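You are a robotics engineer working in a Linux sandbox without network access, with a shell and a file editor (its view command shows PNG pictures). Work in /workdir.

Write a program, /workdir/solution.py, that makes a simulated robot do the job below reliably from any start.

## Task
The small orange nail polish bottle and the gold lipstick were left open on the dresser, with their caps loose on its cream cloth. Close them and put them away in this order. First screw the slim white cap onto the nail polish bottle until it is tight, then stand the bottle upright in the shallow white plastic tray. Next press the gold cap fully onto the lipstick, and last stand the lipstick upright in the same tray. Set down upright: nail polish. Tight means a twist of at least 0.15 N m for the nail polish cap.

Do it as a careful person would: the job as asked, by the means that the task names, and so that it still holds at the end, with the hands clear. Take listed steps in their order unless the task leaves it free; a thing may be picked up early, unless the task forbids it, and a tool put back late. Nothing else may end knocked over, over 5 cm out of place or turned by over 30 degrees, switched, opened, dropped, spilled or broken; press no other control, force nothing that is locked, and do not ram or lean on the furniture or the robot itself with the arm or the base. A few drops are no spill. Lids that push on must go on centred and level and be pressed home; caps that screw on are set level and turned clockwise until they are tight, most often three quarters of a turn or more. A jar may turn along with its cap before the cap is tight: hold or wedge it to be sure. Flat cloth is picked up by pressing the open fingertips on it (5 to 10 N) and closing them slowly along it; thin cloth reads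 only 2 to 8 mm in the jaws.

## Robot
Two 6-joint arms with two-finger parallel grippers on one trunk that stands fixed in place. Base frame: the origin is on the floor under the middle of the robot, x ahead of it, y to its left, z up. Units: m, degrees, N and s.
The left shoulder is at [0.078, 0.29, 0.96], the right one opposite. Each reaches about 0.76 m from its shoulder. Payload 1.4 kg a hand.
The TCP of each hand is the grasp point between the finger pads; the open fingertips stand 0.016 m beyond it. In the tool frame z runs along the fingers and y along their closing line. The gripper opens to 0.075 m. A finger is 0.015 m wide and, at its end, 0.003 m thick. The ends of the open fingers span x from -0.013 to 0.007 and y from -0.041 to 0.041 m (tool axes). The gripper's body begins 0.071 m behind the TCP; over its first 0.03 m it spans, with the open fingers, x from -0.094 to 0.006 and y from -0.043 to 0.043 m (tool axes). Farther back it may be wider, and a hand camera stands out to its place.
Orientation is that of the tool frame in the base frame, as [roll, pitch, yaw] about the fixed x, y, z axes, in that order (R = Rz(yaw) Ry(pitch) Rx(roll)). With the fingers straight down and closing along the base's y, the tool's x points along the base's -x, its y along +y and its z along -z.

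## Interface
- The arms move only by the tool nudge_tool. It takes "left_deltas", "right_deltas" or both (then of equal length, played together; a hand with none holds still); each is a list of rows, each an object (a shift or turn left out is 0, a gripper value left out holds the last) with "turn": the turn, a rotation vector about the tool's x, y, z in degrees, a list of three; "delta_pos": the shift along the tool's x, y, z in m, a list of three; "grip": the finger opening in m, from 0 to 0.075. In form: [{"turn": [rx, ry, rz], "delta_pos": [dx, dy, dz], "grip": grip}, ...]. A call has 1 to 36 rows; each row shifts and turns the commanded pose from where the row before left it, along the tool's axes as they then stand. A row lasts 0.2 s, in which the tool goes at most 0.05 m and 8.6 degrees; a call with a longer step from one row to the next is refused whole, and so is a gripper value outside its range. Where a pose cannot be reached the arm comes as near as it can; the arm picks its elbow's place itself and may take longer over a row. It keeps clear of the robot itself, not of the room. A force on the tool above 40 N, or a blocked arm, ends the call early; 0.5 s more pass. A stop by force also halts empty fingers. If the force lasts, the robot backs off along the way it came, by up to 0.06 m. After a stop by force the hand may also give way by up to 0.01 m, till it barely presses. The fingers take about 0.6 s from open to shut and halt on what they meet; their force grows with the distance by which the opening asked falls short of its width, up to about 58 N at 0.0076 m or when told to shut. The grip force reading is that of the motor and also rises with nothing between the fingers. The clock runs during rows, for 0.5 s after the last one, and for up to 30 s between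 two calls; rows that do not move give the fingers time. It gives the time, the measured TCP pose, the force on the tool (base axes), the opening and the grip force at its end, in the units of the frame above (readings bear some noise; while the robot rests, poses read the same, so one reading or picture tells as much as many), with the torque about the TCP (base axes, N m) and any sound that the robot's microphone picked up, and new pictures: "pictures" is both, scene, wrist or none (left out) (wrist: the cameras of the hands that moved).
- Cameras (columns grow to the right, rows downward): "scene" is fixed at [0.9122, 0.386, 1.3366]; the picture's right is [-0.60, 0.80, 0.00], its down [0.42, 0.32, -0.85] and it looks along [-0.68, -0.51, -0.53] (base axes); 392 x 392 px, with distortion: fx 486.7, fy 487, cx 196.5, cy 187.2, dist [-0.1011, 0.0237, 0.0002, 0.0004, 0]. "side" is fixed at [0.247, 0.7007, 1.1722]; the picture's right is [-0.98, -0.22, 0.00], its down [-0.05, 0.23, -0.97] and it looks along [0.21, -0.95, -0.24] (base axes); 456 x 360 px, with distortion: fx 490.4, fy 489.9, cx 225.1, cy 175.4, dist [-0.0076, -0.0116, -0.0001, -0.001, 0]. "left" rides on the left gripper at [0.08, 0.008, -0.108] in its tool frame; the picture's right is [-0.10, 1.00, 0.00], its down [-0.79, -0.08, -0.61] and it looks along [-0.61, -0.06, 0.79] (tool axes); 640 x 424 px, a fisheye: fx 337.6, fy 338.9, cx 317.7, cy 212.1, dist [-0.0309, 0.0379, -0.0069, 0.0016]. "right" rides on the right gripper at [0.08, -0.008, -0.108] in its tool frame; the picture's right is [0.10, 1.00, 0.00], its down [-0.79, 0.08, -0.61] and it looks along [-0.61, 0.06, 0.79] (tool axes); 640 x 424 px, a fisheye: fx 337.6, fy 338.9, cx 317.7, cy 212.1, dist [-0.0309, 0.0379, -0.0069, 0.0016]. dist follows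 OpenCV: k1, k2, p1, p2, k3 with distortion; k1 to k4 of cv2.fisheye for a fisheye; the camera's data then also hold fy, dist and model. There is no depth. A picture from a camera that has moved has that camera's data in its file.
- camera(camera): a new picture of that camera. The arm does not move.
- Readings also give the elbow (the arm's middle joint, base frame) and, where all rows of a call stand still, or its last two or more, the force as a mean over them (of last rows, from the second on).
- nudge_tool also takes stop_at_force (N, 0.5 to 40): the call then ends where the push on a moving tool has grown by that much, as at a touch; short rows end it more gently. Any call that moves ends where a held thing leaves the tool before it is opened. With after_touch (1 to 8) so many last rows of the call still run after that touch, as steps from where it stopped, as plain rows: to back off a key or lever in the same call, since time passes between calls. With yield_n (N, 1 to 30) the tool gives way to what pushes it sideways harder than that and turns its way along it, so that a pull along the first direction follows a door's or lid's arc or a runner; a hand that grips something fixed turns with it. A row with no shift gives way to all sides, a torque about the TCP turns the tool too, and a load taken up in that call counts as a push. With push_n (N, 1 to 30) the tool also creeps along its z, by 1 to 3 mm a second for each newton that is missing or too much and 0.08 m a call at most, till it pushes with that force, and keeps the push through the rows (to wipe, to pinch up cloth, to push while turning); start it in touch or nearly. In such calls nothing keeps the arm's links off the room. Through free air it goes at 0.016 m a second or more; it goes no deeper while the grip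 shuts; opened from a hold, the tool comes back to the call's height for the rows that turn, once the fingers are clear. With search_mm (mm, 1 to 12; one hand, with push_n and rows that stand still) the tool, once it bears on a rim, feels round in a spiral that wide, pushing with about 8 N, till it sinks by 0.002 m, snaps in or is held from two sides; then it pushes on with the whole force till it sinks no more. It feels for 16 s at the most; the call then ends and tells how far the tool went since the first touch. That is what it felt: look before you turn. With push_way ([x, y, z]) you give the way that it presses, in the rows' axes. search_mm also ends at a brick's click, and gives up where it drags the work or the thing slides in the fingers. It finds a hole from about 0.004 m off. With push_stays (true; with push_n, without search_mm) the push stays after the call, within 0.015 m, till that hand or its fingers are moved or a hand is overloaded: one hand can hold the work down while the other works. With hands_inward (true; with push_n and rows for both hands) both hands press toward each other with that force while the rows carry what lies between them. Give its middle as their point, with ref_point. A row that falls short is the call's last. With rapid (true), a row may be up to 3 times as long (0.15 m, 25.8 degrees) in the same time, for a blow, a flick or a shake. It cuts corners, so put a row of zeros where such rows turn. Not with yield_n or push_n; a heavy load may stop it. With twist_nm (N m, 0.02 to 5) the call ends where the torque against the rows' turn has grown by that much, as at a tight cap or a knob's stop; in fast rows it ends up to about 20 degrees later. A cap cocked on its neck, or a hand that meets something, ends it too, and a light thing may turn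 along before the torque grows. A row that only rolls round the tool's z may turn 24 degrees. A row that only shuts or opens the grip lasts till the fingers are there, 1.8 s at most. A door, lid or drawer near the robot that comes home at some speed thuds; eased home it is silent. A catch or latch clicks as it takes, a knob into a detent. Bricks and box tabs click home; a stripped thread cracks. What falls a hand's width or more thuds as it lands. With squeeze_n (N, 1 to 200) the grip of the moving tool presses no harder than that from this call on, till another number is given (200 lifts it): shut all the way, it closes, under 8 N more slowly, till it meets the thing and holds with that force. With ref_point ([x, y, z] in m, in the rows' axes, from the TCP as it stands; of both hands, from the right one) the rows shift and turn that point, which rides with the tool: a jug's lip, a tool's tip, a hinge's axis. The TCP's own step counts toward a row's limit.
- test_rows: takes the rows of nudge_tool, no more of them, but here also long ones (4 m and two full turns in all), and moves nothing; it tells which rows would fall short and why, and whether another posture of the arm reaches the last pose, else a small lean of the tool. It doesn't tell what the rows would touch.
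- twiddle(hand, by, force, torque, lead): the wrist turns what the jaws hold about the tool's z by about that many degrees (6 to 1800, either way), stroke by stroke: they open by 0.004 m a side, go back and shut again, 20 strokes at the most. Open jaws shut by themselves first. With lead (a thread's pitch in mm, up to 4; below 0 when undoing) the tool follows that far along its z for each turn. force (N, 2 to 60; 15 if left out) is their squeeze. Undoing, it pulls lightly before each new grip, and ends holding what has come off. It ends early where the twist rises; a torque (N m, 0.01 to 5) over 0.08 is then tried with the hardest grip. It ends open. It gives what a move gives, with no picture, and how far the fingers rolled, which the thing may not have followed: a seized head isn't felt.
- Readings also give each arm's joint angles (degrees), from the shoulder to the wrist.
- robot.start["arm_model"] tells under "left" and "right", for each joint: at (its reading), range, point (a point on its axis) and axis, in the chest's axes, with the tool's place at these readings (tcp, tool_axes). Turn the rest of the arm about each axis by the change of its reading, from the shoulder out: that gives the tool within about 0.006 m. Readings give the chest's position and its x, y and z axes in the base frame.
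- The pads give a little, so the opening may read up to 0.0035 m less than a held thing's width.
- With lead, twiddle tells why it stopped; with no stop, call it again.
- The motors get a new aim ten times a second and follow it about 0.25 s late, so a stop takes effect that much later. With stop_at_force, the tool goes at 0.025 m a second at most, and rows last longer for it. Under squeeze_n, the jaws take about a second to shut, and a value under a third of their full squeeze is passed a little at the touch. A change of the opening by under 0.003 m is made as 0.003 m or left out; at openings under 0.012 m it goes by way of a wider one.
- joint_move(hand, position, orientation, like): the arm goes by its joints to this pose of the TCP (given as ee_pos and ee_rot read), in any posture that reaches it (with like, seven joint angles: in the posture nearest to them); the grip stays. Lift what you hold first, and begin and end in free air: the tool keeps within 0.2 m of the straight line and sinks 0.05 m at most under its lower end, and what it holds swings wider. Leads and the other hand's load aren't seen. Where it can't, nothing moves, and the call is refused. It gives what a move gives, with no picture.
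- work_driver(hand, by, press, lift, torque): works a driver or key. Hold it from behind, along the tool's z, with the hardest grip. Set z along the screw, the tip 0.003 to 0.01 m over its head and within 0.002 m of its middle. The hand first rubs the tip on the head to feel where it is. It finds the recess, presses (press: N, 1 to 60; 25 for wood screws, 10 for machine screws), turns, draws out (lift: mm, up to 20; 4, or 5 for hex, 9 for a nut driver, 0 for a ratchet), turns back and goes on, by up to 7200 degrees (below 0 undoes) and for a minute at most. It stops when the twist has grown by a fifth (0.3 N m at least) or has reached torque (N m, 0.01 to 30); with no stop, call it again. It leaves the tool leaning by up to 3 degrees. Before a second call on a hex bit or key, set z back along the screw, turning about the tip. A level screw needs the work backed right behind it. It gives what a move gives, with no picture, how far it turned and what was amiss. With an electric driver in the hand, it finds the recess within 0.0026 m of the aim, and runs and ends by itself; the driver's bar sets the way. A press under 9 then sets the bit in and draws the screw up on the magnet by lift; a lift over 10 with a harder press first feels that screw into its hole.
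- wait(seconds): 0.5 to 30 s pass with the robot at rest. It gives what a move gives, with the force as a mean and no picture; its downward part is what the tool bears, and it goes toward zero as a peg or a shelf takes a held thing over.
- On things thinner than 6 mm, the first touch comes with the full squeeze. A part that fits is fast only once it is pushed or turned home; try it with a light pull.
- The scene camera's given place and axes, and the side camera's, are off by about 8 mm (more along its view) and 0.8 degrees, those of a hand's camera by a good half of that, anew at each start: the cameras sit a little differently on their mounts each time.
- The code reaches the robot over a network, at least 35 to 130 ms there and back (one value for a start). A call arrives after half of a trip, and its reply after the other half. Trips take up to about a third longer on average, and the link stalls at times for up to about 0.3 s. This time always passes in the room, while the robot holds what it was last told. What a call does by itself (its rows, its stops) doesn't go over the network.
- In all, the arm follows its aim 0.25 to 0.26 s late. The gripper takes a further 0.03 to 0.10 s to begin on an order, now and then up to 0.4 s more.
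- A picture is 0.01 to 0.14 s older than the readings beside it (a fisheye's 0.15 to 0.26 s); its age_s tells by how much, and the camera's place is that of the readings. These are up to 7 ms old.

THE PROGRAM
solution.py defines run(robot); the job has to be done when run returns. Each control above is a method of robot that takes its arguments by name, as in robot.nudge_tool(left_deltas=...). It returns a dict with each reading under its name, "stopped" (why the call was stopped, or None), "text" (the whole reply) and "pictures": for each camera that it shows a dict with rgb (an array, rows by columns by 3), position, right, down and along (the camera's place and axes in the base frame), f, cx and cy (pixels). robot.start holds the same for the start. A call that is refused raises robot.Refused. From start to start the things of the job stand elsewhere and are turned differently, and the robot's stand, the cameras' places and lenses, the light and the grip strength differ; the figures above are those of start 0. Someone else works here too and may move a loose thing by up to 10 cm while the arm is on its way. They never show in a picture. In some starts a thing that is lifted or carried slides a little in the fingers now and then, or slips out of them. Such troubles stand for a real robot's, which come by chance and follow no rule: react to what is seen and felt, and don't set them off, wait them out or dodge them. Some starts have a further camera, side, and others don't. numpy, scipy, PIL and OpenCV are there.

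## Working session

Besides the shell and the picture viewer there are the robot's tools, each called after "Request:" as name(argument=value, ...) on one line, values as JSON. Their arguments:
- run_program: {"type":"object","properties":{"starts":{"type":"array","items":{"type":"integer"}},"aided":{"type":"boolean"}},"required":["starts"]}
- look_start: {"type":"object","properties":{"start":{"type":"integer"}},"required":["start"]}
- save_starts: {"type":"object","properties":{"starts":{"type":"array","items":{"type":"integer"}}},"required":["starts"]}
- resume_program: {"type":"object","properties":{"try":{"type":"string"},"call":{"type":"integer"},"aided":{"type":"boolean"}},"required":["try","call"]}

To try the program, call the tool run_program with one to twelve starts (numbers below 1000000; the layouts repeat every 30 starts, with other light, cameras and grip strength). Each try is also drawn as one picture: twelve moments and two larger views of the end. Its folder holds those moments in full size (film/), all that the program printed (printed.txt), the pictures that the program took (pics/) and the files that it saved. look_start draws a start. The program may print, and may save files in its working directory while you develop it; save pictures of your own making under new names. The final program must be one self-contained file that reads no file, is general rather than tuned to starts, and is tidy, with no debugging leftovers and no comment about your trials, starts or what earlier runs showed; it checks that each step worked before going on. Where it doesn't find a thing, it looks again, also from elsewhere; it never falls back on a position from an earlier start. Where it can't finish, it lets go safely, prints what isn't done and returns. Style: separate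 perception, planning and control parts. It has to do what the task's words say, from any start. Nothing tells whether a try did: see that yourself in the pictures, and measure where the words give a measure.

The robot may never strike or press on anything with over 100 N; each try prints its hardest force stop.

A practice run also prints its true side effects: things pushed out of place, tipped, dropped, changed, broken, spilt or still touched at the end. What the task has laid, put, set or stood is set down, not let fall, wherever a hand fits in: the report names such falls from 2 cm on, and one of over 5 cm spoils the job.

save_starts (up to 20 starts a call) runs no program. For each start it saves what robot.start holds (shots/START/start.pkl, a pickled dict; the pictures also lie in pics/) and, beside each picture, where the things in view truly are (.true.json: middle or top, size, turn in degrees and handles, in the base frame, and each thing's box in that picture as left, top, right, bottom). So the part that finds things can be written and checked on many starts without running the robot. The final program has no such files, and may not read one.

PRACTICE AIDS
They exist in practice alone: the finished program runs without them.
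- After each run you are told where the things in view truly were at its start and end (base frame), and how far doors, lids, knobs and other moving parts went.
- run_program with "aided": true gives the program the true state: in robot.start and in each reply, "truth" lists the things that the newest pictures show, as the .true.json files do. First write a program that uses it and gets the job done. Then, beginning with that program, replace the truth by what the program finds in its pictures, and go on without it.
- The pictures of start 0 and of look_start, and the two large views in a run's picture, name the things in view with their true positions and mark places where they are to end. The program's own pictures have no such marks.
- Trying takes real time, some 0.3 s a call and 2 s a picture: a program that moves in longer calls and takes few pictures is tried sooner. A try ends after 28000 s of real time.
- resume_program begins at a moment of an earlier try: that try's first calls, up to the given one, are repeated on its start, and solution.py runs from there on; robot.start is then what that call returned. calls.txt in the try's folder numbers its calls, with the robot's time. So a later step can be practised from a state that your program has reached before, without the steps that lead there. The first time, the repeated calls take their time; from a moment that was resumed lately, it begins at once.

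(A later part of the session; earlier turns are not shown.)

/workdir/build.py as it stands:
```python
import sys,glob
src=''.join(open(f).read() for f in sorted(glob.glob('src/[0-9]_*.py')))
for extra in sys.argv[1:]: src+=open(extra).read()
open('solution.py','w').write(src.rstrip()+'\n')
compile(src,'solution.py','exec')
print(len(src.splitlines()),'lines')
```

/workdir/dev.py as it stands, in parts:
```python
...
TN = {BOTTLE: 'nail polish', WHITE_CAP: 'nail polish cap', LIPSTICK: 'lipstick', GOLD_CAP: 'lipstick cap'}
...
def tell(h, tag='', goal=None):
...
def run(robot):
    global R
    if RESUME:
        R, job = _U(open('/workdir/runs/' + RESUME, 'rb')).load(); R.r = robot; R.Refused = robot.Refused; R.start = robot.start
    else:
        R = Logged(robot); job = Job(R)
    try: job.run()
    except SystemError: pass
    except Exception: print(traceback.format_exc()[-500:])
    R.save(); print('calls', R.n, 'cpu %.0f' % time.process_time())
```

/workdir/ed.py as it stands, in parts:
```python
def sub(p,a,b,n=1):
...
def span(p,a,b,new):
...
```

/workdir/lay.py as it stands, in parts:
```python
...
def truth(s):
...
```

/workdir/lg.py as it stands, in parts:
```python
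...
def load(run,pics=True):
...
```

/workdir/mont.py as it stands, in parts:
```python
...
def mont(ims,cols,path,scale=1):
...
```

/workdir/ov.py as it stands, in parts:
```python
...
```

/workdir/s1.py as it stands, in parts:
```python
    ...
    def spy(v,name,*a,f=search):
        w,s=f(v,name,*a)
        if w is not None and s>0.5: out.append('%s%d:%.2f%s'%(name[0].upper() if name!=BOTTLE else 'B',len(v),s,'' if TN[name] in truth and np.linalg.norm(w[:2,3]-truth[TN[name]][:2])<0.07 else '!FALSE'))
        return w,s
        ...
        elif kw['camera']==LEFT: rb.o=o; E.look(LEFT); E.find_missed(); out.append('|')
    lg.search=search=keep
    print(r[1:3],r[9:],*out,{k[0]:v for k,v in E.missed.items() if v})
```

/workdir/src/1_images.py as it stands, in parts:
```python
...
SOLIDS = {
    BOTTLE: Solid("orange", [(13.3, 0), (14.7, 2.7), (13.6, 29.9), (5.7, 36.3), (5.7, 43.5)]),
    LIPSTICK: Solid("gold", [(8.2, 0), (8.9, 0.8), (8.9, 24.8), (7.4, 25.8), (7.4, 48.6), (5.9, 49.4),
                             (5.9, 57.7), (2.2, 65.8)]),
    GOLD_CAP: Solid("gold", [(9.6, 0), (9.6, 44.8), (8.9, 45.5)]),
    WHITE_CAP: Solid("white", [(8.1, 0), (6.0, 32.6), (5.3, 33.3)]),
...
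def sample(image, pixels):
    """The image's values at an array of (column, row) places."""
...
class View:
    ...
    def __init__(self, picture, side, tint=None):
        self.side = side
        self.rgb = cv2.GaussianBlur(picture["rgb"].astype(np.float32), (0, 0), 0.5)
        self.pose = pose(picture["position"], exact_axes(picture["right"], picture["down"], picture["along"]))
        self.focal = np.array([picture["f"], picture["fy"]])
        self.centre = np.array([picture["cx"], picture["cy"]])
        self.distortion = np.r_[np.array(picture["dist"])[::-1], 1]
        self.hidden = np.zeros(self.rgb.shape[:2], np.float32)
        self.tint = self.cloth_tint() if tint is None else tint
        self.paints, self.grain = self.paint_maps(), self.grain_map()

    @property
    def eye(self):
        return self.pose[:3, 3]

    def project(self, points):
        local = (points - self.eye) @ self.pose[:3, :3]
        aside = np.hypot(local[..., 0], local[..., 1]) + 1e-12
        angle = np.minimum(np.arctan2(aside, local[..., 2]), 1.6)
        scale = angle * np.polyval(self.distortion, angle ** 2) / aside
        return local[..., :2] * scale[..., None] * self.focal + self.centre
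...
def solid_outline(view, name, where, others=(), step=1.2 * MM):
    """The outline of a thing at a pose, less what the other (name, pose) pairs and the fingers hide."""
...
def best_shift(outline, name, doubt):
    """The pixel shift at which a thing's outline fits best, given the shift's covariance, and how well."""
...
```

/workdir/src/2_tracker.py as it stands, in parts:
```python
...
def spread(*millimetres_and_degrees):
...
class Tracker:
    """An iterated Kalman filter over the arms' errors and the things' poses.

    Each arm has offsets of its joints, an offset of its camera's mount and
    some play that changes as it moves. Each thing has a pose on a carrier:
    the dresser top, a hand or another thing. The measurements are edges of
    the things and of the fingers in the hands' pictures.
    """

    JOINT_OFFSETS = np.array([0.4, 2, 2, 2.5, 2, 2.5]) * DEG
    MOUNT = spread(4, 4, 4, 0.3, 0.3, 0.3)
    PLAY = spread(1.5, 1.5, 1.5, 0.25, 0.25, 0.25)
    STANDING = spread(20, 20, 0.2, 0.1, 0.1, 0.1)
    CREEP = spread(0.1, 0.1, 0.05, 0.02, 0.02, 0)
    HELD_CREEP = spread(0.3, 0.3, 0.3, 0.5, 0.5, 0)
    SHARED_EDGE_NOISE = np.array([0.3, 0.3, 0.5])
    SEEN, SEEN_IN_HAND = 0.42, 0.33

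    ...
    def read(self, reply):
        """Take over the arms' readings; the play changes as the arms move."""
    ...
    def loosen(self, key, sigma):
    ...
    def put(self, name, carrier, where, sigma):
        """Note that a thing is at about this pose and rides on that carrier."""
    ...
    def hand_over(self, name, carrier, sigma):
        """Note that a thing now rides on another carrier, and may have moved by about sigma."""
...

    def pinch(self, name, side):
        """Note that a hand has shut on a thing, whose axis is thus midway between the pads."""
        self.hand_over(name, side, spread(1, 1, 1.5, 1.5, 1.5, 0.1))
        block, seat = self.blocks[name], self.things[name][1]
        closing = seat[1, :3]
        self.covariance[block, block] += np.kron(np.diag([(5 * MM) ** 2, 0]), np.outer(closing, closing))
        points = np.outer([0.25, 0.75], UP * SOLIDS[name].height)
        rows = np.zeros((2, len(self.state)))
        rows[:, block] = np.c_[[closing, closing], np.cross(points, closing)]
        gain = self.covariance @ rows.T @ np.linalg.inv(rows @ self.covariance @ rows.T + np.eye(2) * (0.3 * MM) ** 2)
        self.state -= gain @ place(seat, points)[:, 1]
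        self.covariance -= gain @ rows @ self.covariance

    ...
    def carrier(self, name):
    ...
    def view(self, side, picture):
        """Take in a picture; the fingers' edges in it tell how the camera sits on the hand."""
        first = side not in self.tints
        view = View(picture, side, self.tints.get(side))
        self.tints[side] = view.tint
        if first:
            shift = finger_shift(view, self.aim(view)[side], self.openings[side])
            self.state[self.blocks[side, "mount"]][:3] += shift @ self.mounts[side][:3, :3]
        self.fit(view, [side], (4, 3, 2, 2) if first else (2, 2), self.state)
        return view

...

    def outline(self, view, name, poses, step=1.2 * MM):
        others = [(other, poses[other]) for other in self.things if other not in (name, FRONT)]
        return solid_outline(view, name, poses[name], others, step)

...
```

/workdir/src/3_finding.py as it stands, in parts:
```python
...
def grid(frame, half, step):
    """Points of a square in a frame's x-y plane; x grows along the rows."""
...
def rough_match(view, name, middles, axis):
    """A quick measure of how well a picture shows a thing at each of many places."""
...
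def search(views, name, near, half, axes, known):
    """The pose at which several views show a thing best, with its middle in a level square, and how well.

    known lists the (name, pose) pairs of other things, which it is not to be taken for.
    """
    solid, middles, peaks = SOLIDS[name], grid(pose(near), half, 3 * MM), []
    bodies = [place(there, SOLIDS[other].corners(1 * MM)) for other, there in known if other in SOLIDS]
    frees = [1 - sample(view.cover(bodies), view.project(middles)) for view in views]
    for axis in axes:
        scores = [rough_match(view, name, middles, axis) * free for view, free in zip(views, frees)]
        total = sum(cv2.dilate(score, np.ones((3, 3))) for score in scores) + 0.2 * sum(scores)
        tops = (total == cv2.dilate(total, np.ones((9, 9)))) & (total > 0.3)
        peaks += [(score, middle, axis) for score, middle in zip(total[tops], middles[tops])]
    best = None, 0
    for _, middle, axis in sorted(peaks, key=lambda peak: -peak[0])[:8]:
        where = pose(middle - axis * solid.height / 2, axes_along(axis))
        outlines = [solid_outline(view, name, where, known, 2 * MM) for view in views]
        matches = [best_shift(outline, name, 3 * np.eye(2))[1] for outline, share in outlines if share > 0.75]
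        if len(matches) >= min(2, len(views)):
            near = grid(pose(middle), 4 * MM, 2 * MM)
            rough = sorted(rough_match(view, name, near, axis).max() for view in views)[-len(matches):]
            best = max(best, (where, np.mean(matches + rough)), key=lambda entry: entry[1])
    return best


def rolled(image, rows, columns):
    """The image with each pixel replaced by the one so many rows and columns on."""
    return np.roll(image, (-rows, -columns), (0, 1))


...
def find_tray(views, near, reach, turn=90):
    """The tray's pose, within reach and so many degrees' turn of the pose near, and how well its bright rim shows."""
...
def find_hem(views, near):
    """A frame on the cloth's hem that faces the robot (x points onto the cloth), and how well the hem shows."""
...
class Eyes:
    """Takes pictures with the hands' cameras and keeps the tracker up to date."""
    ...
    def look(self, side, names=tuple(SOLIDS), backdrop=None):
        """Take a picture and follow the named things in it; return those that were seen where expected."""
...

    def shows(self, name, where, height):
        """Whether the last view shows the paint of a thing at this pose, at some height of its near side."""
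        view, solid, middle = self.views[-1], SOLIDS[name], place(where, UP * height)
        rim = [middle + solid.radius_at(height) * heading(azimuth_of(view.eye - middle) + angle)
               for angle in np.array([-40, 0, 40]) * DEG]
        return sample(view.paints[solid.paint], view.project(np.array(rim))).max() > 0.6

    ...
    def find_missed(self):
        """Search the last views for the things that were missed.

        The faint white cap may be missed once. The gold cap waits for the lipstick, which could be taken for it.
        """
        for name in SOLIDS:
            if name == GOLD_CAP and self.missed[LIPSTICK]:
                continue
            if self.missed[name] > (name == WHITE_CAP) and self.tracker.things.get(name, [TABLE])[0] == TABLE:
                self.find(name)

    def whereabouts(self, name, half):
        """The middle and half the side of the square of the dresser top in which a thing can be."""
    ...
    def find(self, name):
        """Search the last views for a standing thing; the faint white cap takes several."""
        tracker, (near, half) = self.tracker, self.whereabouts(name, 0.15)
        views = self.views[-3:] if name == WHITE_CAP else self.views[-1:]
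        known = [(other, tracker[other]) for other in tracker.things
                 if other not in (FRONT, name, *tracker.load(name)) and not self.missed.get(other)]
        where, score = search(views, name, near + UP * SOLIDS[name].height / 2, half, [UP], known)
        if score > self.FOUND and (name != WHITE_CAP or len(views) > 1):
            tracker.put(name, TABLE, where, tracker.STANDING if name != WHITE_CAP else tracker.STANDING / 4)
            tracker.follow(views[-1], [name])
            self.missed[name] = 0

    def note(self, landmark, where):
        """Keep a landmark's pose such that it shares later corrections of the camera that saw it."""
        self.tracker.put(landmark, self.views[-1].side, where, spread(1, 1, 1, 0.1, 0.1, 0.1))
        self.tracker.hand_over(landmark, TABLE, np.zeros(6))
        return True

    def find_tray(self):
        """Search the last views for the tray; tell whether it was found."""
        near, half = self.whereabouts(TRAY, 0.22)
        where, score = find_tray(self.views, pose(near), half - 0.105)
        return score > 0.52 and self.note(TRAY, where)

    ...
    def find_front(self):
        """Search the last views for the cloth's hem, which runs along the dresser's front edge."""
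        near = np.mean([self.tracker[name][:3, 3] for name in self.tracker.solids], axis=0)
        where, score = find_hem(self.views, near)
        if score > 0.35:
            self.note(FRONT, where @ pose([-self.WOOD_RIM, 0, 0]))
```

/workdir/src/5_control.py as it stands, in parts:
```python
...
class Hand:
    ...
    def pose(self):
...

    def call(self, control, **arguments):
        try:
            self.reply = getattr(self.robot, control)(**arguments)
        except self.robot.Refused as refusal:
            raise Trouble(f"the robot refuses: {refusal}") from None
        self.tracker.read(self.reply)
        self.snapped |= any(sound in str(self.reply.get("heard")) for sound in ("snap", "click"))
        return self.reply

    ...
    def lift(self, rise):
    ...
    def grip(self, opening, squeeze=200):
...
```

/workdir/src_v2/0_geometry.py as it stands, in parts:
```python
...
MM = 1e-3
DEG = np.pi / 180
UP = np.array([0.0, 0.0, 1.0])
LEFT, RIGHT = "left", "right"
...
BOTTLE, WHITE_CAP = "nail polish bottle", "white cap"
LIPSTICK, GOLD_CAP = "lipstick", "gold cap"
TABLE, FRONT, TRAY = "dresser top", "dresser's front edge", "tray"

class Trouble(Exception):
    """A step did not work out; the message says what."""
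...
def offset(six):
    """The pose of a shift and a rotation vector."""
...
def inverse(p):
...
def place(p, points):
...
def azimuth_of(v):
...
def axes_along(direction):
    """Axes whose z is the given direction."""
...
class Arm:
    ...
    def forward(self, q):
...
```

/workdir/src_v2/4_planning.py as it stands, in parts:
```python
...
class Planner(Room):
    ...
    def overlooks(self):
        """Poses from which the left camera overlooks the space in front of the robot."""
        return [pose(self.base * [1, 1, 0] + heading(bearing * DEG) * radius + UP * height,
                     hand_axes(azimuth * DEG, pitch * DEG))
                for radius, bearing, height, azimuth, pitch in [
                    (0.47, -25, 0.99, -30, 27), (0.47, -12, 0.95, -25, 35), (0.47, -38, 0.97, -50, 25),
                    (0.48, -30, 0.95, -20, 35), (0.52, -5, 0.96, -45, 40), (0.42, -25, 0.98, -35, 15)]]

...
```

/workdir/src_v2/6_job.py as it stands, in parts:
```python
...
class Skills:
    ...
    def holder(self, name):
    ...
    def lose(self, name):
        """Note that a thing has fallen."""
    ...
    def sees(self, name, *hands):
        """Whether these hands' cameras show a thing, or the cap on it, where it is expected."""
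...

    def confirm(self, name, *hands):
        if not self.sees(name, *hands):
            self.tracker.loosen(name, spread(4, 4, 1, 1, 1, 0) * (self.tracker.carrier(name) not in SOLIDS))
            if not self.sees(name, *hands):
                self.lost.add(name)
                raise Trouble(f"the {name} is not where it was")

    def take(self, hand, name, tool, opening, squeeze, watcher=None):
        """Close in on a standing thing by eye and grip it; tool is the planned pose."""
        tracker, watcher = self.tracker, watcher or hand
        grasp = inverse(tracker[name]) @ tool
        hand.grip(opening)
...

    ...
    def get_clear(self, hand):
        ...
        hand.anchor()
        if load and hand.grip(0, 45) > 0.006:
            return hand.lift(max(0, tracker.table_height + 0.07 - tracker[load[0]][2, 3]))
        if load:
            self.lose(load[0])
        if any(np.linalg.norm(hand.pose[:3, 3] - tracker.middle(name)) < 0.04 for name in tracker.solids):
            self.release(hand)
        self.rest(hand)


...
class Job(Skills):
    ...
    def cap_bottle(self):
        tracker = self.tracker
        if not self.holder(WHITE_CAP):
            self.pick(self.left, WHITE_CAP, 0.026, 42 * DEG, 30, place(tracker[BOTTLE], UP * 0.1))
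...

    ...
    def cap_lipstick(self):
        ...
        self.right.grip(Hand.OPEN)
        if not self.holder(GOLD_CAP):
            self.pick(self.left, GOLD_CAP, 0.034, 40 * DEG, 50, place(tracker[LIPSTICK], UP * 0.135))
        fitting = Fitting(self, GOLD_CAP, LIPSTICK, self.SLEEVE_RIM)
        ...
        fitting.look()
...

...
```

```bash
cd /workdir && cat > /tmp/e.py <<'EOF'
import sys; sys.path.insert(0,'/workdir')
from ed import *
sub('t','np.array([0.4, 2, 2, 2.5, 2, 2.5]) * DEG','np.array([0.6, 2, 2, 3.5, 2, 3]) * DEG')
span('t','    def pinch(','    @property\n    def solids','''    def insist(self, name, rows, misses):
        """Update the filter with the knowledge that some lengths are nil; rows tell how they go with a thing's pose."""
        slopes = np.zeros((len(rows), len(self.state)))
        slopes[:, self.blocks[name]] = rows
        doubt = slopes @ self.covariance @ slopes.T + np.eye(len(rows)) * (0.3 * MM) ** 2
        gain = self.covariance @ slopes.T @ np.linalg.inv(doubt)
        self.state -= gain @ misses
        self.covariance -= gain @ slopes @ self.covariance

    def sight(self, name, side, where, sigma):
        """Note a pose on the dresser such that it shares later corrections of the camera that saw it."""
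        self.put(name, side, where, sigma)
        self.hand_over(name, TABLE, np.zeros(6))

    def ground(self, name):
        """Note that a thing that has just been sighted stands upright on the dresser top."""
        self.insist(name, np.eye(6)[2:3], self.things[name][1][2:3, 3])
        self.seat(name, TABLE, 0, np.zeros(6))

    def pinch(self, name, side):
        """Note that a hand has shut on a thing, whose axis is thus midway between the pads."""
        self.hand_over(name, side, spread(1, 1, 1.5, 1.5, 1.5, 0.1))
        block, seat = self.blocks[name], self.things[name][1]
        closing, points = seat[1, :3], np.outer([0.25, 0.75], UP * SOLIDS[name].height)
        self.covariance[block, block] += np.kron(np.diag([(5 * MM) ** 2, 0]), np.outer(closing, closing))
        self.insist(name, np.c_[[closing, closing], np.cross(points, closing)], place(seat, points)[:, 1])

''')
span('f','    best = None, 0\n    for _, middle, axis','def rolled(','''    best, eye = (None, 0), views[-1].eye
    for _, peak, axis in sorted(peaks, key=lambda peak: -peak[0])[:8]:
        for middle in eye + np.outer(1.07 ** np.arange(-4, 5) if len(views) == 1 else 1, peak - eye):
            where = pose(middle - axis * solid.height / 2, axes_along(axis))
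            outlines = [solid_outline(view, name, where, known, 2 * MM) for view in views]
            matches = [best_shift(outline, name, 3 * np.eye(2))[1] for outline, share in outlines if share > 0.75]
            if len(matches) >= min(2, len(views)):
                near = grid(pose(middle), 4 * MM, 2 * MM)
                rough = sorted(rough_match(view, name, near, axis).max() for view in views)[-len(matches):]
                best = max(best, (where, np.mean(matches + rough)), key=lambda entry: entry[1])
    return best


''')
sub('f','''    known lists the (name, pose) pairs of other things, which it is not to be taken for.
''','''    known lists the (name, pose) pairs of other things, which it is not to be taken for. In a single view, whose
    tilt may be some degrees off, the thing's size tells how far away it is.
''')
sub('f','''The gold cap waits for the lipstick, which could be taken for it.''','''A cap waits for its base, which is easier to tell.''')
sub('f','if name == GOLD_CAP and self.missed[LIPSTICK]:','if name in BASES and self.missed[BASES[name]]:')
sub('g','TABLE, FRONT, TRAY =','BASES = {WHITE_CAP: BOTTLE, GOLD_CAP: LIPSTICK}\nTABLE, FRONT, TRAY =')
sub('f','''            tracker.put(name, TABLE, where, tracker.STANDING if name != WHITE_CAP else tracker.STANDING / 4)
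''','''            tracker.sight(name, views[-1].side, where, spread(12, 12, 12, 0.1, 0.1, 0.1) / len(views))
            tracker.ground(name)
''')
span('f','    def note(','    def find_tray(self)','''    def note(self, landmark, where):
        self.tracker.sight(landmark, self.views[-1].side, where, spread(1, 1, 1, 0.1, 0.1, 0.1))
        return True

''')
EOF
python3 /tmp/e.py && export OMP_NUM_THREADS=1 && sed -i 's/    print(r\[1:3\],r\[9:\],\*out,/    print(r[1:3],r[9:],*out,[(np.linalg.norm(T.middle(k)-truth[TN[k]])*1e3).round().item() for k in T.solids],/' s1.py && time (python3 s1.py 0 & python3 s1.py 1; wait)
```

```text
26 1 B1:0.95 L1:0.98 G1:1.03 W1:1.11 | W2:1.04 | | | [15.0, 15.0, 15.0, 15.0] {}
26 115 B1:0.90 L1:0.98 G1:1.03 W1:1.07 | W2:1.01 | | | [8.0, 7.0, 10.0, 9.0] {}
26 7 B1:0.82 L1:1.00 G1:1.01 W1:1.12 | W2:1.10 | | | [7.0, 9.0, 8.0, 7.0] {}
27 104 B1:0.96 L1:0.97 G1:1.03 W1:1.03 | W2:1.06 | | | [9.0, 9.0, 7.0, 8.0] {}
27 129 B1:0.83 L1:0.99 G1:0.87 W1:0.93 | W2:0.97 | | | [28.0, 28.0, 26.0, 24.0] {}
27 132 B1:0.92 L1:0.97 G1:1.03 W1:1.12 | W2:1.05 | | | [17.0, 16.0, 16.0, 16.0] {}
27 137 B1:0.87 L1:0.95 G1:1.03 W1:1.03 | W2:0.79 | | | [12.0, 10.0, 10.0, 12.0] {}
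27 139 B1:0.84 L1:0.98 G1:1.03 W1:1.02 | W2:0.61 | W3:0.84 | | [5.0, 4.0, 3.0, 3.0] {}
28 130 B1:0.89 L1:0.99 G1:1.03 W1:1.06 | W2:0.92 | | | [2.0, 2.0, 2.0, 2.0] {}
28 139 B1:0.87 L1:0.99 G1:1.02 W1:1.00 | W2:0.70 | W3:0.67 | W3:1.02 | [11.0, 11.0, 12.0, 10.0] {}
28 141 B1:0.97 L1:0.98 G1:1.03 W1:1.05 | W2:0.94 | | | [13.0, 14.0, 14.0, 13.0] {}
28 144 B1:0.89 L1:0.97 G1:1.03 W1:1.03 | W2:0.92 | | | [9.0, 11.0, 11.0, 9.0] {}
28 147 B1:0.91 L1:0.97 G1:1.03 W1:0.99 | W2:0.90 | | | [6.0, 4.0, 5.0, 5.0] {}
26 0 B1:0.90 L1:0.99 G1:1.03 W1:1.07 | W2:1.02 | | | [5.0, 4.0, 4.0, 5.0] {'w': 1}
26 104 B1:0.96 L1:0.96 G1:1.03 W1:1.11 | W2:1.11 | | | [10.0, 10.0, 9.0, 9.0] {}
26 13 B1:0.91 L1:0.97 G1:1.03 W1:0.98 | W2:0.85 | | | [4.0, 5.0, 4.0, 5.0] {}
27 0 B1:0.92 L1:0.99 G1:1.03 W1:1.06 | W2:0.80 | | | [7.0, 8.0, 8.0, 7.0] {}
27 128 B1:0.93 L1:0.98 G1:1.03 W1:0.95 | W2:0.88 | | | [6.0, 6.0, 6.0, 5.0] {}
27 130 B1:0.87 L1:1.00 G1:1.03 W1:1.04 | W2:0.93 | | | [9.0, 10.0, 8.0, 8.0] {}
27 135 B1:0.75 L1:0.98 G1:1.03 W1:0.64!FALSE | W2:0.69 | W3:0.69 | W3:0.90 | [16.0, 17.0, 18.0, 18.0] {}
27 138 B1:0.87 L1:0.95 G1:1.03 W1:1.00 | W2:0.78 | | | [17.0, 18.0, 19.0, 18.0] {}
28 129 B1:0.71 L1:0.94 G1:0.85 | B1:0.89 W2:0.65 | W3:0.60 | W3:0.98 | [27.0, 27.0, 27.0, 27.0] {}
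28 138 B1:0.89 L1:0.99 G1:1.03 W1:1.00 | W2:0.88 | | | [12.0, 12.0, 13.0, 13.0] {}
28 140 B1:0.79 W1:1.04 | L1:0.92 G1:0.87 W2:0.53 | W3:0.69 | W3:1.00 | [27.0, 25.0, 29.0, 31.0] {}
28 143 B1:0.97 L1:0.99 G1:1.03 W1:0.91 | W2:0.91 | | | [12.0, 11.0, 13.0, 13.0] {}
28 146 B1:0.93 L1:0.95 G1:1.02 W1:1.04 | W2:0.93 | | | [16.0, 16.0, 16.0, 17.0] {}
real	0m40.552s
user	1m18.335s
sys	0m1.204s
```

```bash
cd /workdir && cat > /tmp/e.py <<'EOF'
import sys; sys.path.insert(0,'/workdir')
from ed import *
sub('t','''        self.tints[side] = view.tint
''','''        self.tints[side], view.joints = view.tint, self.joints[side]
''')
sub('i','''        self.side = side
''','''        self.side, self.joints = side, None
''')
sub('t','''    def outline(self, view, name, poses''','''    def review(self, view):
        """Give an older view the pose that its camera had, by what is now known of the arm."""
        joints, mount = (self.state[self.blocks[view.side, part]] for part in ("joints", "mount"))
        view.pose = self.arms[view.side].forward(view.joints + joints) @ self.mounts[view.side] @ offset(mount)
        return view

    def outline(self, view, name, poses''')
sub('f','''    def shows(self, name, where, height):''','''    def last_views(self, count=4):
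        return [self.tracker.review(view) for view in self.views[-count:-1]] + self.views[-1:]

    def shows(self, name, where, height):''')
sub('f','views = self.views[-3:] if name == WHITE_CAP else self.views[-1:]','views = self.last_views(3 if name == WHITE_CAP else 1)')
sub('f','find_tray(self.views, pose(near)','find_tray(self.last_views(), pose(near)')
sub('f','find_hem(self.views, near)','find_hem(self.last_views(), near)')
EOF
python3 /tmp/e.py && export OMP_NUM_THREADS=1 && python3 - <<'EOF'
s=open('s1.py').read()
s=s.replace("    lg.search=search=keep\n","""    lg.search=search=keep
    for vs in (E.last_views(),):
        near,half=E.whereabouts(TRAY,0.22); w,sc=find_tray(vs,pose(near),half-0.105); out.append('T%.2f/%.0f'%(sc,1e3*np.linalg.norm((w[:3,3]-T.middle(BOTTLE)-truth['pod tray']+truth[TN[BOTTLE]])[:2])))
        out.append('H%.2f'%find_hem(vs,np.mean([T[k][:3,3] for k in T.solids],0))[1])
""").replace("if w is not None and s>0.5:","if w is not None and s>0.5 and name==WHITE_CAP:").replace("[(np.linalg.norm(T.middle(k)-truth[TN[k]])*1e3).round().item() for k in T.solids],","")
open('s1.py','w').write(s)
EOF
time (python3 s1.py 0 & python3 s1.py 1; wait); grep -h -m2 -E ' (tray 4|hem) ' runs/02[78]_*/trace.txt | awk '{printf "%s ", ($2=="tray")?"T"$4:"H"$3}'
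```

```text
26 1 W1:1.11 | W2:1.03 | | | T0.86/4 H0.79 {}
26 115 W1:1.07 | W2:1.02 | | | T0.88/5 H0.31 {}
26 7 W1:1.12 | W2:1.11 | | | T0.78/4 H0.24 {}
27 104 W1:1.03 | W2:1.06 | | | T0.70/3 H0.82 {}
27 129 W1:0.93 | W2:0.97 | | | T0.81/2 H0.40 {}
27 132 W1:1.12 | W2:1.05 | | | T0.78/5 H0.80 {}
27 137 W1:1.03 | W2:0.98 | | | T0.84/2 H0.75 {}
27 139 W1:1.02 | W2:0.89 | | | T0.79/1 H0.70 {}
28 130 W1:1.06 | W2:0.91 | | | T0.85/5 H0.59 {}
28 139 W1:1.00 | W2:0.94 | | | T0.77/3 H0.68 {}
28 141 W1:1.05 | W2:0.93 | | | T0.83/4 H0.80 {}
28 144 W1:1.03 | W2:0.92 | | | T0.81/4 H0.78 {}
28 147 W1:0.99 | W2:0.97 | | | T0.80/2 H0.31 {}
26 0 W1:1.07 | W2:1.02 | | | T0.80/4 H0.80 {'w': 1}
26 104 W1:1.11 | W2:1.11 | | | T0.77/5 H0.81 {}
26 13 W1:0.98 | W2:0.87 | | | T0.85/2 H0.78 {}
27 0 W1:1.06 | W2:1.06 | | | T0.73/4 H0.80 {}
27 128 W1:0.95 | W2:0.90 | | | T0.71/6 H0.81 {}
27 130 W1:1.04 | W2:0.92 | | | T0.76/4 H0.24 {}
27 135 W1:0.64!FALSE | W2:0.72 | W3:0.72 | W3:0.90 | T0.90/3 H0.71 {}
27 138 W1:1.00 | W2:0.86 | | | T0.77/6 H0.77 {}
28 129 | W2:0.89 | | | T0.85/3 H0.56 {}
28 138 W1:1.00 | W2:0.88 | | | T0.81/5 H0.79 {}
28 140 W1:1.04 | W2:0.97 | | | T0.73/4 H0.72 {}
28 143 W1:0.91 | W2:0.93 | | | T0.83/4 H0.84 {}
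28 146 W1:1.04 | W2:0.95 | | | T0.78/6 H0.83 {}
T0.68 H0.79 T0.54 H0.73 T0.71 H0.79 T0.51 H0.31 T0.55 H0.24 T0.71 H0.58 T0.71 H0.67 T0.65 H0.72 T0.64 H0.68 T0.61 H0.65 T0.55 H0.51 T0.65 H0.60 T0.64 H0.74 T0.55 H0.62 T0.36 H0.36 T0.68 H0.72 T0.64 H0.84 T0.73 H0.77 T0.47 H0.58 T0.59 H0.31 
real	0m53.842s
user	1m44.926s
sys	0m1.506s
```

```bash
cd /workdir && export OMP_NUM_THREADS=1 && grep -h -E ' hem ' runs/026_start115/trace.txt runs/026_start7/trace.txt runs/027_start130/trace.txt runs/028_start147/trace.txt | cut -c1-30; cat > s3.py <<'EOF'
from lg import *
from mont import mont
ims=[]
def survey(r):
    L=load(r); T=Tracker(L[0][3])
    class Rb:
        def camera(s,camera): return s.o
    rb=Rb(); E=Eyes(rb,T)
    for n,name,kw,o in L[1:10]:
        if name=='nudge_tool': T.read(o)
        elif kw['camera']==LEFT: rb.o=o; E.look(LEFT); E.find_missed()
    return L,T,E
if __name__=='__main__':
  for r in sys.argv[1:]:
    L,T,E=survey(r); near=np.mean([T[k][:3,3] for k in T.solids],0); vs=E.last_views(); w,s=find_hem(vs,near); print(r,s,azimuth_of(w[:3,0])/DEG,azimuth_of(near)/DEG)
    for v in vs:
        im=sample(v.rgb,v.project(grid(pose(near,w[:3,:3]),0.3,3*MM))).clip(0,255).astype(np.uint8); x=int((place(inverse(pose(near,w[:3,:3])),w[:3,3])[0]+0.3)/0.003); im[45:-45:3,x]=(0,255,0); ims.append(cv2.resize(im,None,fx=1.3,fy=1.3))
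  mont(ims,4,'pics/a.png')
EOF
python3 s3.py 026_start115 026_start7 027_start130 028_start147
```

```text
[8]    hem 0.31 -36.1476889277
[10]    hem 0.46 -37.235045688
[8]    hem 0.24 84.89390364626
[10]    hem 0.44 -42.146587275
[9]    hem 0.24 -40.7146355644
[11]    hem 0.55 -40.764282284
[9]    hem 0.31 -38.6708109253
[11]    hem 0.50 -41.664867879
026_start115 0.311870276927948 -35.92765253447937 8.072347465520625
026_start7 0.23638392090797425 84.71154072334666 9.711540723346673
027_start130 0.2442203313112259 -39.99801005618493 5.001989943815064
028_start147 0.3077246606349945 -38.53451362467813 9.465486375321872
```

View /workdir/pics/a.png

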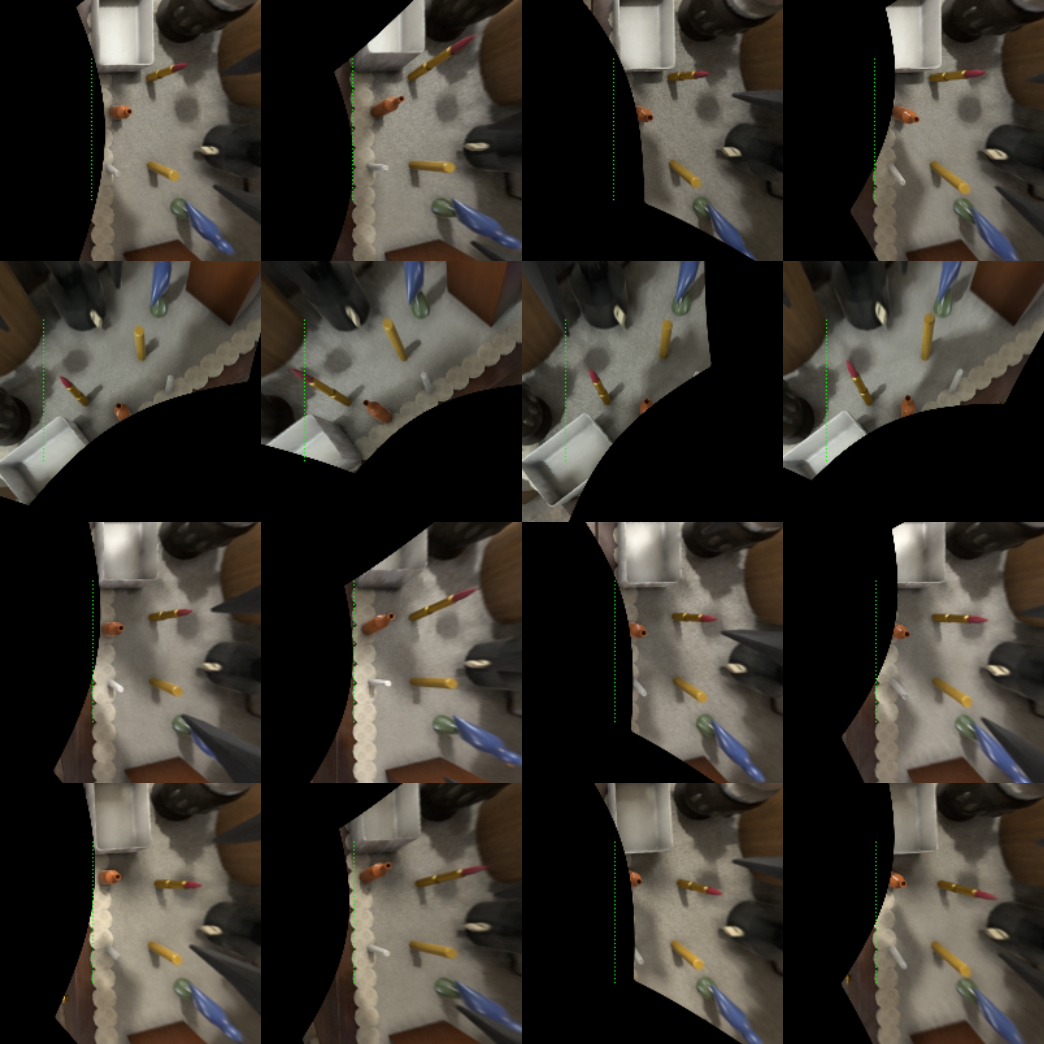

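```bash
cd /workdir && cat > /tmp/e.py <<'EOF'
import sys; sys.path.insert(0,'/workdir')
from ed import *
sub('p','''(0.47, -12, 0.95, -25, 35), (0.47, -38, 0.97, -50, 25),
                    (0.48, -30, 0.95, -20, 35), (0.52, -5, 0.96, -45, 40), (0.42, -25, 0.98, -35, 15)]]''','''(0.47, -12, 0.95, -25, 35), (0.41, -25, 0.98, -35, 18),
                    (0.47, -38, 0.97, -50, 25), (0.48, -30, 0.95, -20, 35), (0.52, -5, 0.96, -45, 40)]]''')
sub('f','if score > 0.35:\n            self.note(FRONT','if score > 0.4:\n            self.note(FRONT')
span('j','    def confirm(','    def take(','''    def confirm(self, name, *hands):
        """Look at a thing; it has to be where it is expected, or still to be felt between the fingers."""
        if not self.sees(name, *hands):
            self.tracker.loosen(name, spread(4, 4, 1, 1, 1, 0) * (self.tracker.carrier(name) not in SOLIDS))
            if not self.sees(name, *hands) and not (self.holder(name) and self.holder(name).is_holding):
                self.lost.add(name)
                raise Trouble(f"the {name} is not where it was")

''')
sub('c','''    def call(self, control''','''    @property
    def is_holding(self):
        """Whether the shut fingers have something between them."""
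        return self.opening > 6 * MM

    def call(self, control''')
sub('j','''        if load and hand.grip(0, 45) > 0.006:
            return hand.lift(max(0, tracker.table_height + 0.07 - tracker[load[0]][2, 3]))
        if load:
            self.lose(load[0])''','''        if load:
            hand.grip(0, 45)
            if hand.is_holding:
                return hand.lift(max(0, tracker.table_height + 0.07 - tracker[load[0]][2, 3]))
            self.lose(load[0])''')
sub('j','if not self.holder(WHITE_CAP):','if not self.holder(WHITE_CAP) or self.eyes.missed[WHITE_CAP]:')
sub('j','if not self.holder(GOLD_CAP):\n            self.pick','if not self.holder(GOLD_CAP) or self.eyes.missed[GOLD_CAP]:\n            self.pick')
EOF
python3 /tmp/e.py && export OMP_NUM_THREADS=1 && echo "STOP_AT_TROUBLE=False" > x.py && python3 build.py dev.py x.py && cat sim.py && timeout 500 python3 sim.py 0 1 2>&1 | tail -5
```

```text
2012 lines
# kinematics-only rehearsal of the job on saved layouts
from lg import *
import lay,time
def P(p): return '(%.0f %.0f %.0f az%.0f p%.0f)' % (*(p[:3, 3] * 1e3), hand_azimuth(p) / DEG, np.degrees(np.arccos(-p[2, 2])))
class Fake:
    Refused=RuntimeError
    def __init__(s,n,verbose):
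        s.start=pickle.load(open(f'shots/{n}/start.pkl','rb')); s.d,s.o,s.x,s.y=lay.full(n); s.verbose=verbose
        s.arms={h:Arm(s.start,h) for h in(LEFT,RIGHT)}; s.aim={h:read_pose(s.start,h) for h in s.arms}
        s.q={h:a.solve(s.aim[h],np.array(s.start[h+'_joint angles'])[Arm.JOINTS]*DEG)[0] for h,a in s.arms.items()}; s.w={h:0.075 for h in s.arms}; s.t=0; s.worst={}; s.step=''
    def rec(s,k,v):
        if v<s.worst.get(k,(9,))[0]: s.worst[k]=(v,s.step+' '+getattr(s,'at',''))
    def check(s,h,room):
        s.at=h[0]+P(s.arms[h].forward(s.q[h]))
        tool=s.arms[h].forward(s.q[h]); pts,r=placed_balls(tool,room.balls,room.base); X=(pts-s.o)@s.x; I=0.24-(pts-s.o)@s.y; Z=pts[:,2]-0.802
        s.rec('flow',(outside(np.abs(X-0.05)-0.09,0.186-I,0.13-Z,Z-0.32)-r).min()); s.rec('box',(outside(np.hypot(X,I-0.24)-0.062,Z-0.16)-r).min())
        s.rec('lamp',(outside(np.hypot(X-0.303,I-0.341)-0.128,0.22-Z)-r).min()); s.rec('top',(outside(-I,Z)-r).min())
        s.rec('beam',(outside(pts[:,0]-0.15,pts[:,2]-0.835)-r).min())
        d,k=room.other_points.query(pts); near=(d-r-room.other_radii[k]); s.rec('hand',near[(pts-tool[:3,3])@tool[:3,2]<-0.04].min())
        if TRAY in room.frames: l=place(room.frames[TRAY],pts); s.rec('tray',(outside(np.abs(Tray.beyond_wall(l))-0.001,l[:,2]-0.035)-r).min())
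        for n,f in room.frames.items():
            if n in SOLIDS and n not in s.work: l=place(f,pts); s.rec('thing',(outside(np.hypot(l[:,0],l[:,1])-SOLIDS[n].radius,l[:,2]-SOLIDS[n].height)-r).min())
    def nudge_tool(s,**k):
        for h,a in s.arms.items():
            rows=k.get(h+'_deltas',[])
            if len(rows)>4: room=Room(s.job.tracker,h)
            for i,r in enumerate(rows):
                s.aim[h]=s.aim[h]@offset(np.r_[r['delta_pos'],np.array(r['turn'])*DEG]); q,miss=a.solve(s.aim[h],s.q[h]); s.rec('miss',-miss)
                sl=np.array([0.2,0.8,0.5,0.35,0.3,0.2])*DEG; s.q[h]=np.clip(s.q[h],q-sl,q+sl); s.t+=0.2
                if 'grip' in r: s.w[h]=r['grip'] or s.width(h)
                if len(rows)>4 and i%2 and not s.contact: s.check(h,room)
        return s.reply()
    def width(s,h):
        T=s.job.tracker; return max(2*SOLIDS[n].radius_at(l[2]) for n in SOLIDS for l in [place(inverse(T[n]),T[h][:3,3])] if np.hypot(*l[:2])<0.02)
    def wait(s,**k): return s.reply()
    def reply(s):
        o=dict(stopped=None,text=''); s.t+=0.65
        for h,a in s.arms.items():
            p=a.forward(s.q[h]); o.update({h+'_ee_pos':p[:3,3],h+'_ee_rot':Rotation.from_matrix(p[:3,:3]).as_euler('xyz',degrees=True),h+'_joint angles':np.insert(s.q[h]/DEG,2,0),h+'_width':s.w[h],h+'_torque':np.array([0,0,(1 if h==RIGHT else -1)*0.5*(s.rolled>4.7)]),h+'_ft_force':np.zeros(3)})
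        return o
    rolled=0; contact=False; work=()
def simulate(n,verbose=False,moved={}):
    F=Fake(n,verbose); job=F.job=Job(F); T=job.tracker; d=F.d
    def look(side,names=tuple(SOLIDS),b=None):
        if not T.things:
            T.state[T.blocks[TABLE]]=0.802; sg=T.STANDING
            for k,t in TN.items(): T.put(k,TABLE,pose([*(F.o+moved[k][0]*F.x+(0.24-moved[k][1])*F.y if k in moved else d[t]['centre'])[:2],0.802]),sg); job.eyes.missed[k]=0
            T.put(TRAY,TABLE,pose([*d['pod tray']['centre'][:2],0.802],rotation(UP*d['pod tray']['yaw']*DEG)),sg)
            T.put(FRONT,TABLE,pose(F.o+0.24*F.y+0.25*F.x+UP*0.802,rotation(UP*azimuth_of(-F.y))),sg)
        job.eyes.views=[None]; return list(names)
    job.eyes.look=look; job.eyes.views=[None]; job.eyes.shows=lambda *a:False; job.eyes.find_tray=job.eyes.sees_tray=lambda *a:True
    def roll(h,start,a,b): F.rolled+=max(0,b-a); _roll(h,start,a,b)
    def sink(h,goal,fall,lift_first=True):
        low=min([(goal@inverse(h.pose)@T[k])[2,3] for k in T.load(h.side)]+[1])-0.802
        F.contact=low<0.002; _sink(h,shifted(goal,UP*max(0,-low)),fall,lift_first); F.contact=False
    def best(room,o,purpose,*a):
        t=time.time(); r=_best(room,o,purpose,*a); c=room.crowding(r); F.step=F.step.split(':')[0]+':'+room.side[0]+purpose[:4]
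        if verbose or c>0.35: print('  ',F.step,purpose,P(r),'x%.0f in%.0f'%((r[:3,3]-F.o)@F.x*1e3,240-(r[:3,3]-F.o)@F.y*1e3),'crowd %.2f'%c,np.array(list(room.gaps(r))).round(1),'%.1fs'%(time.time()-t))
        return r
    Hand.roll,Hand.sink,Room.best=roll,sink,best; Hand.press=lambda h,*a,**k:setattr(h,'snapped',SNAP.pop(0) if SNAP else True)
    for name,f in _steps.items():
        def g(f=f,name=name): F.step=name; F.work=(BOTTLE,WHITE_CAP) if name in('cap_bottle','screw','stow_bottle') else (LIPSTICK,GOLD_CAP); return f(job)
        setattr(job,name,g)
    import io,contextlib
    job.run()
    print(n,'t%.0f'%F.t,' '.join('%s %.0f(%s)'%(k,v*1e3,st) for k,(v,st) in F.worst.items() if v<dict(miss=-0.001,top=0.004).get(k,0.014)))
_roll,_sink,_best=Hand.roll,Hand.sink,Room.best; SNAP=[]
_steps={n:getattr(Job,n) for n in('survey','cap_bottle','screw','stow_bottle','cap_lipstick','press','stow_lipstick')}
if __name__=='__main__':
    v='v' in sys.argv
    for n in [int(a) for a in sys.argv[1:] if a.isdigit()]:
        SNAP[:]=[False]*('nosnap' in sys.argv); simulate(n,v)
Done.
0 t219 
Done.
1 t219 
```

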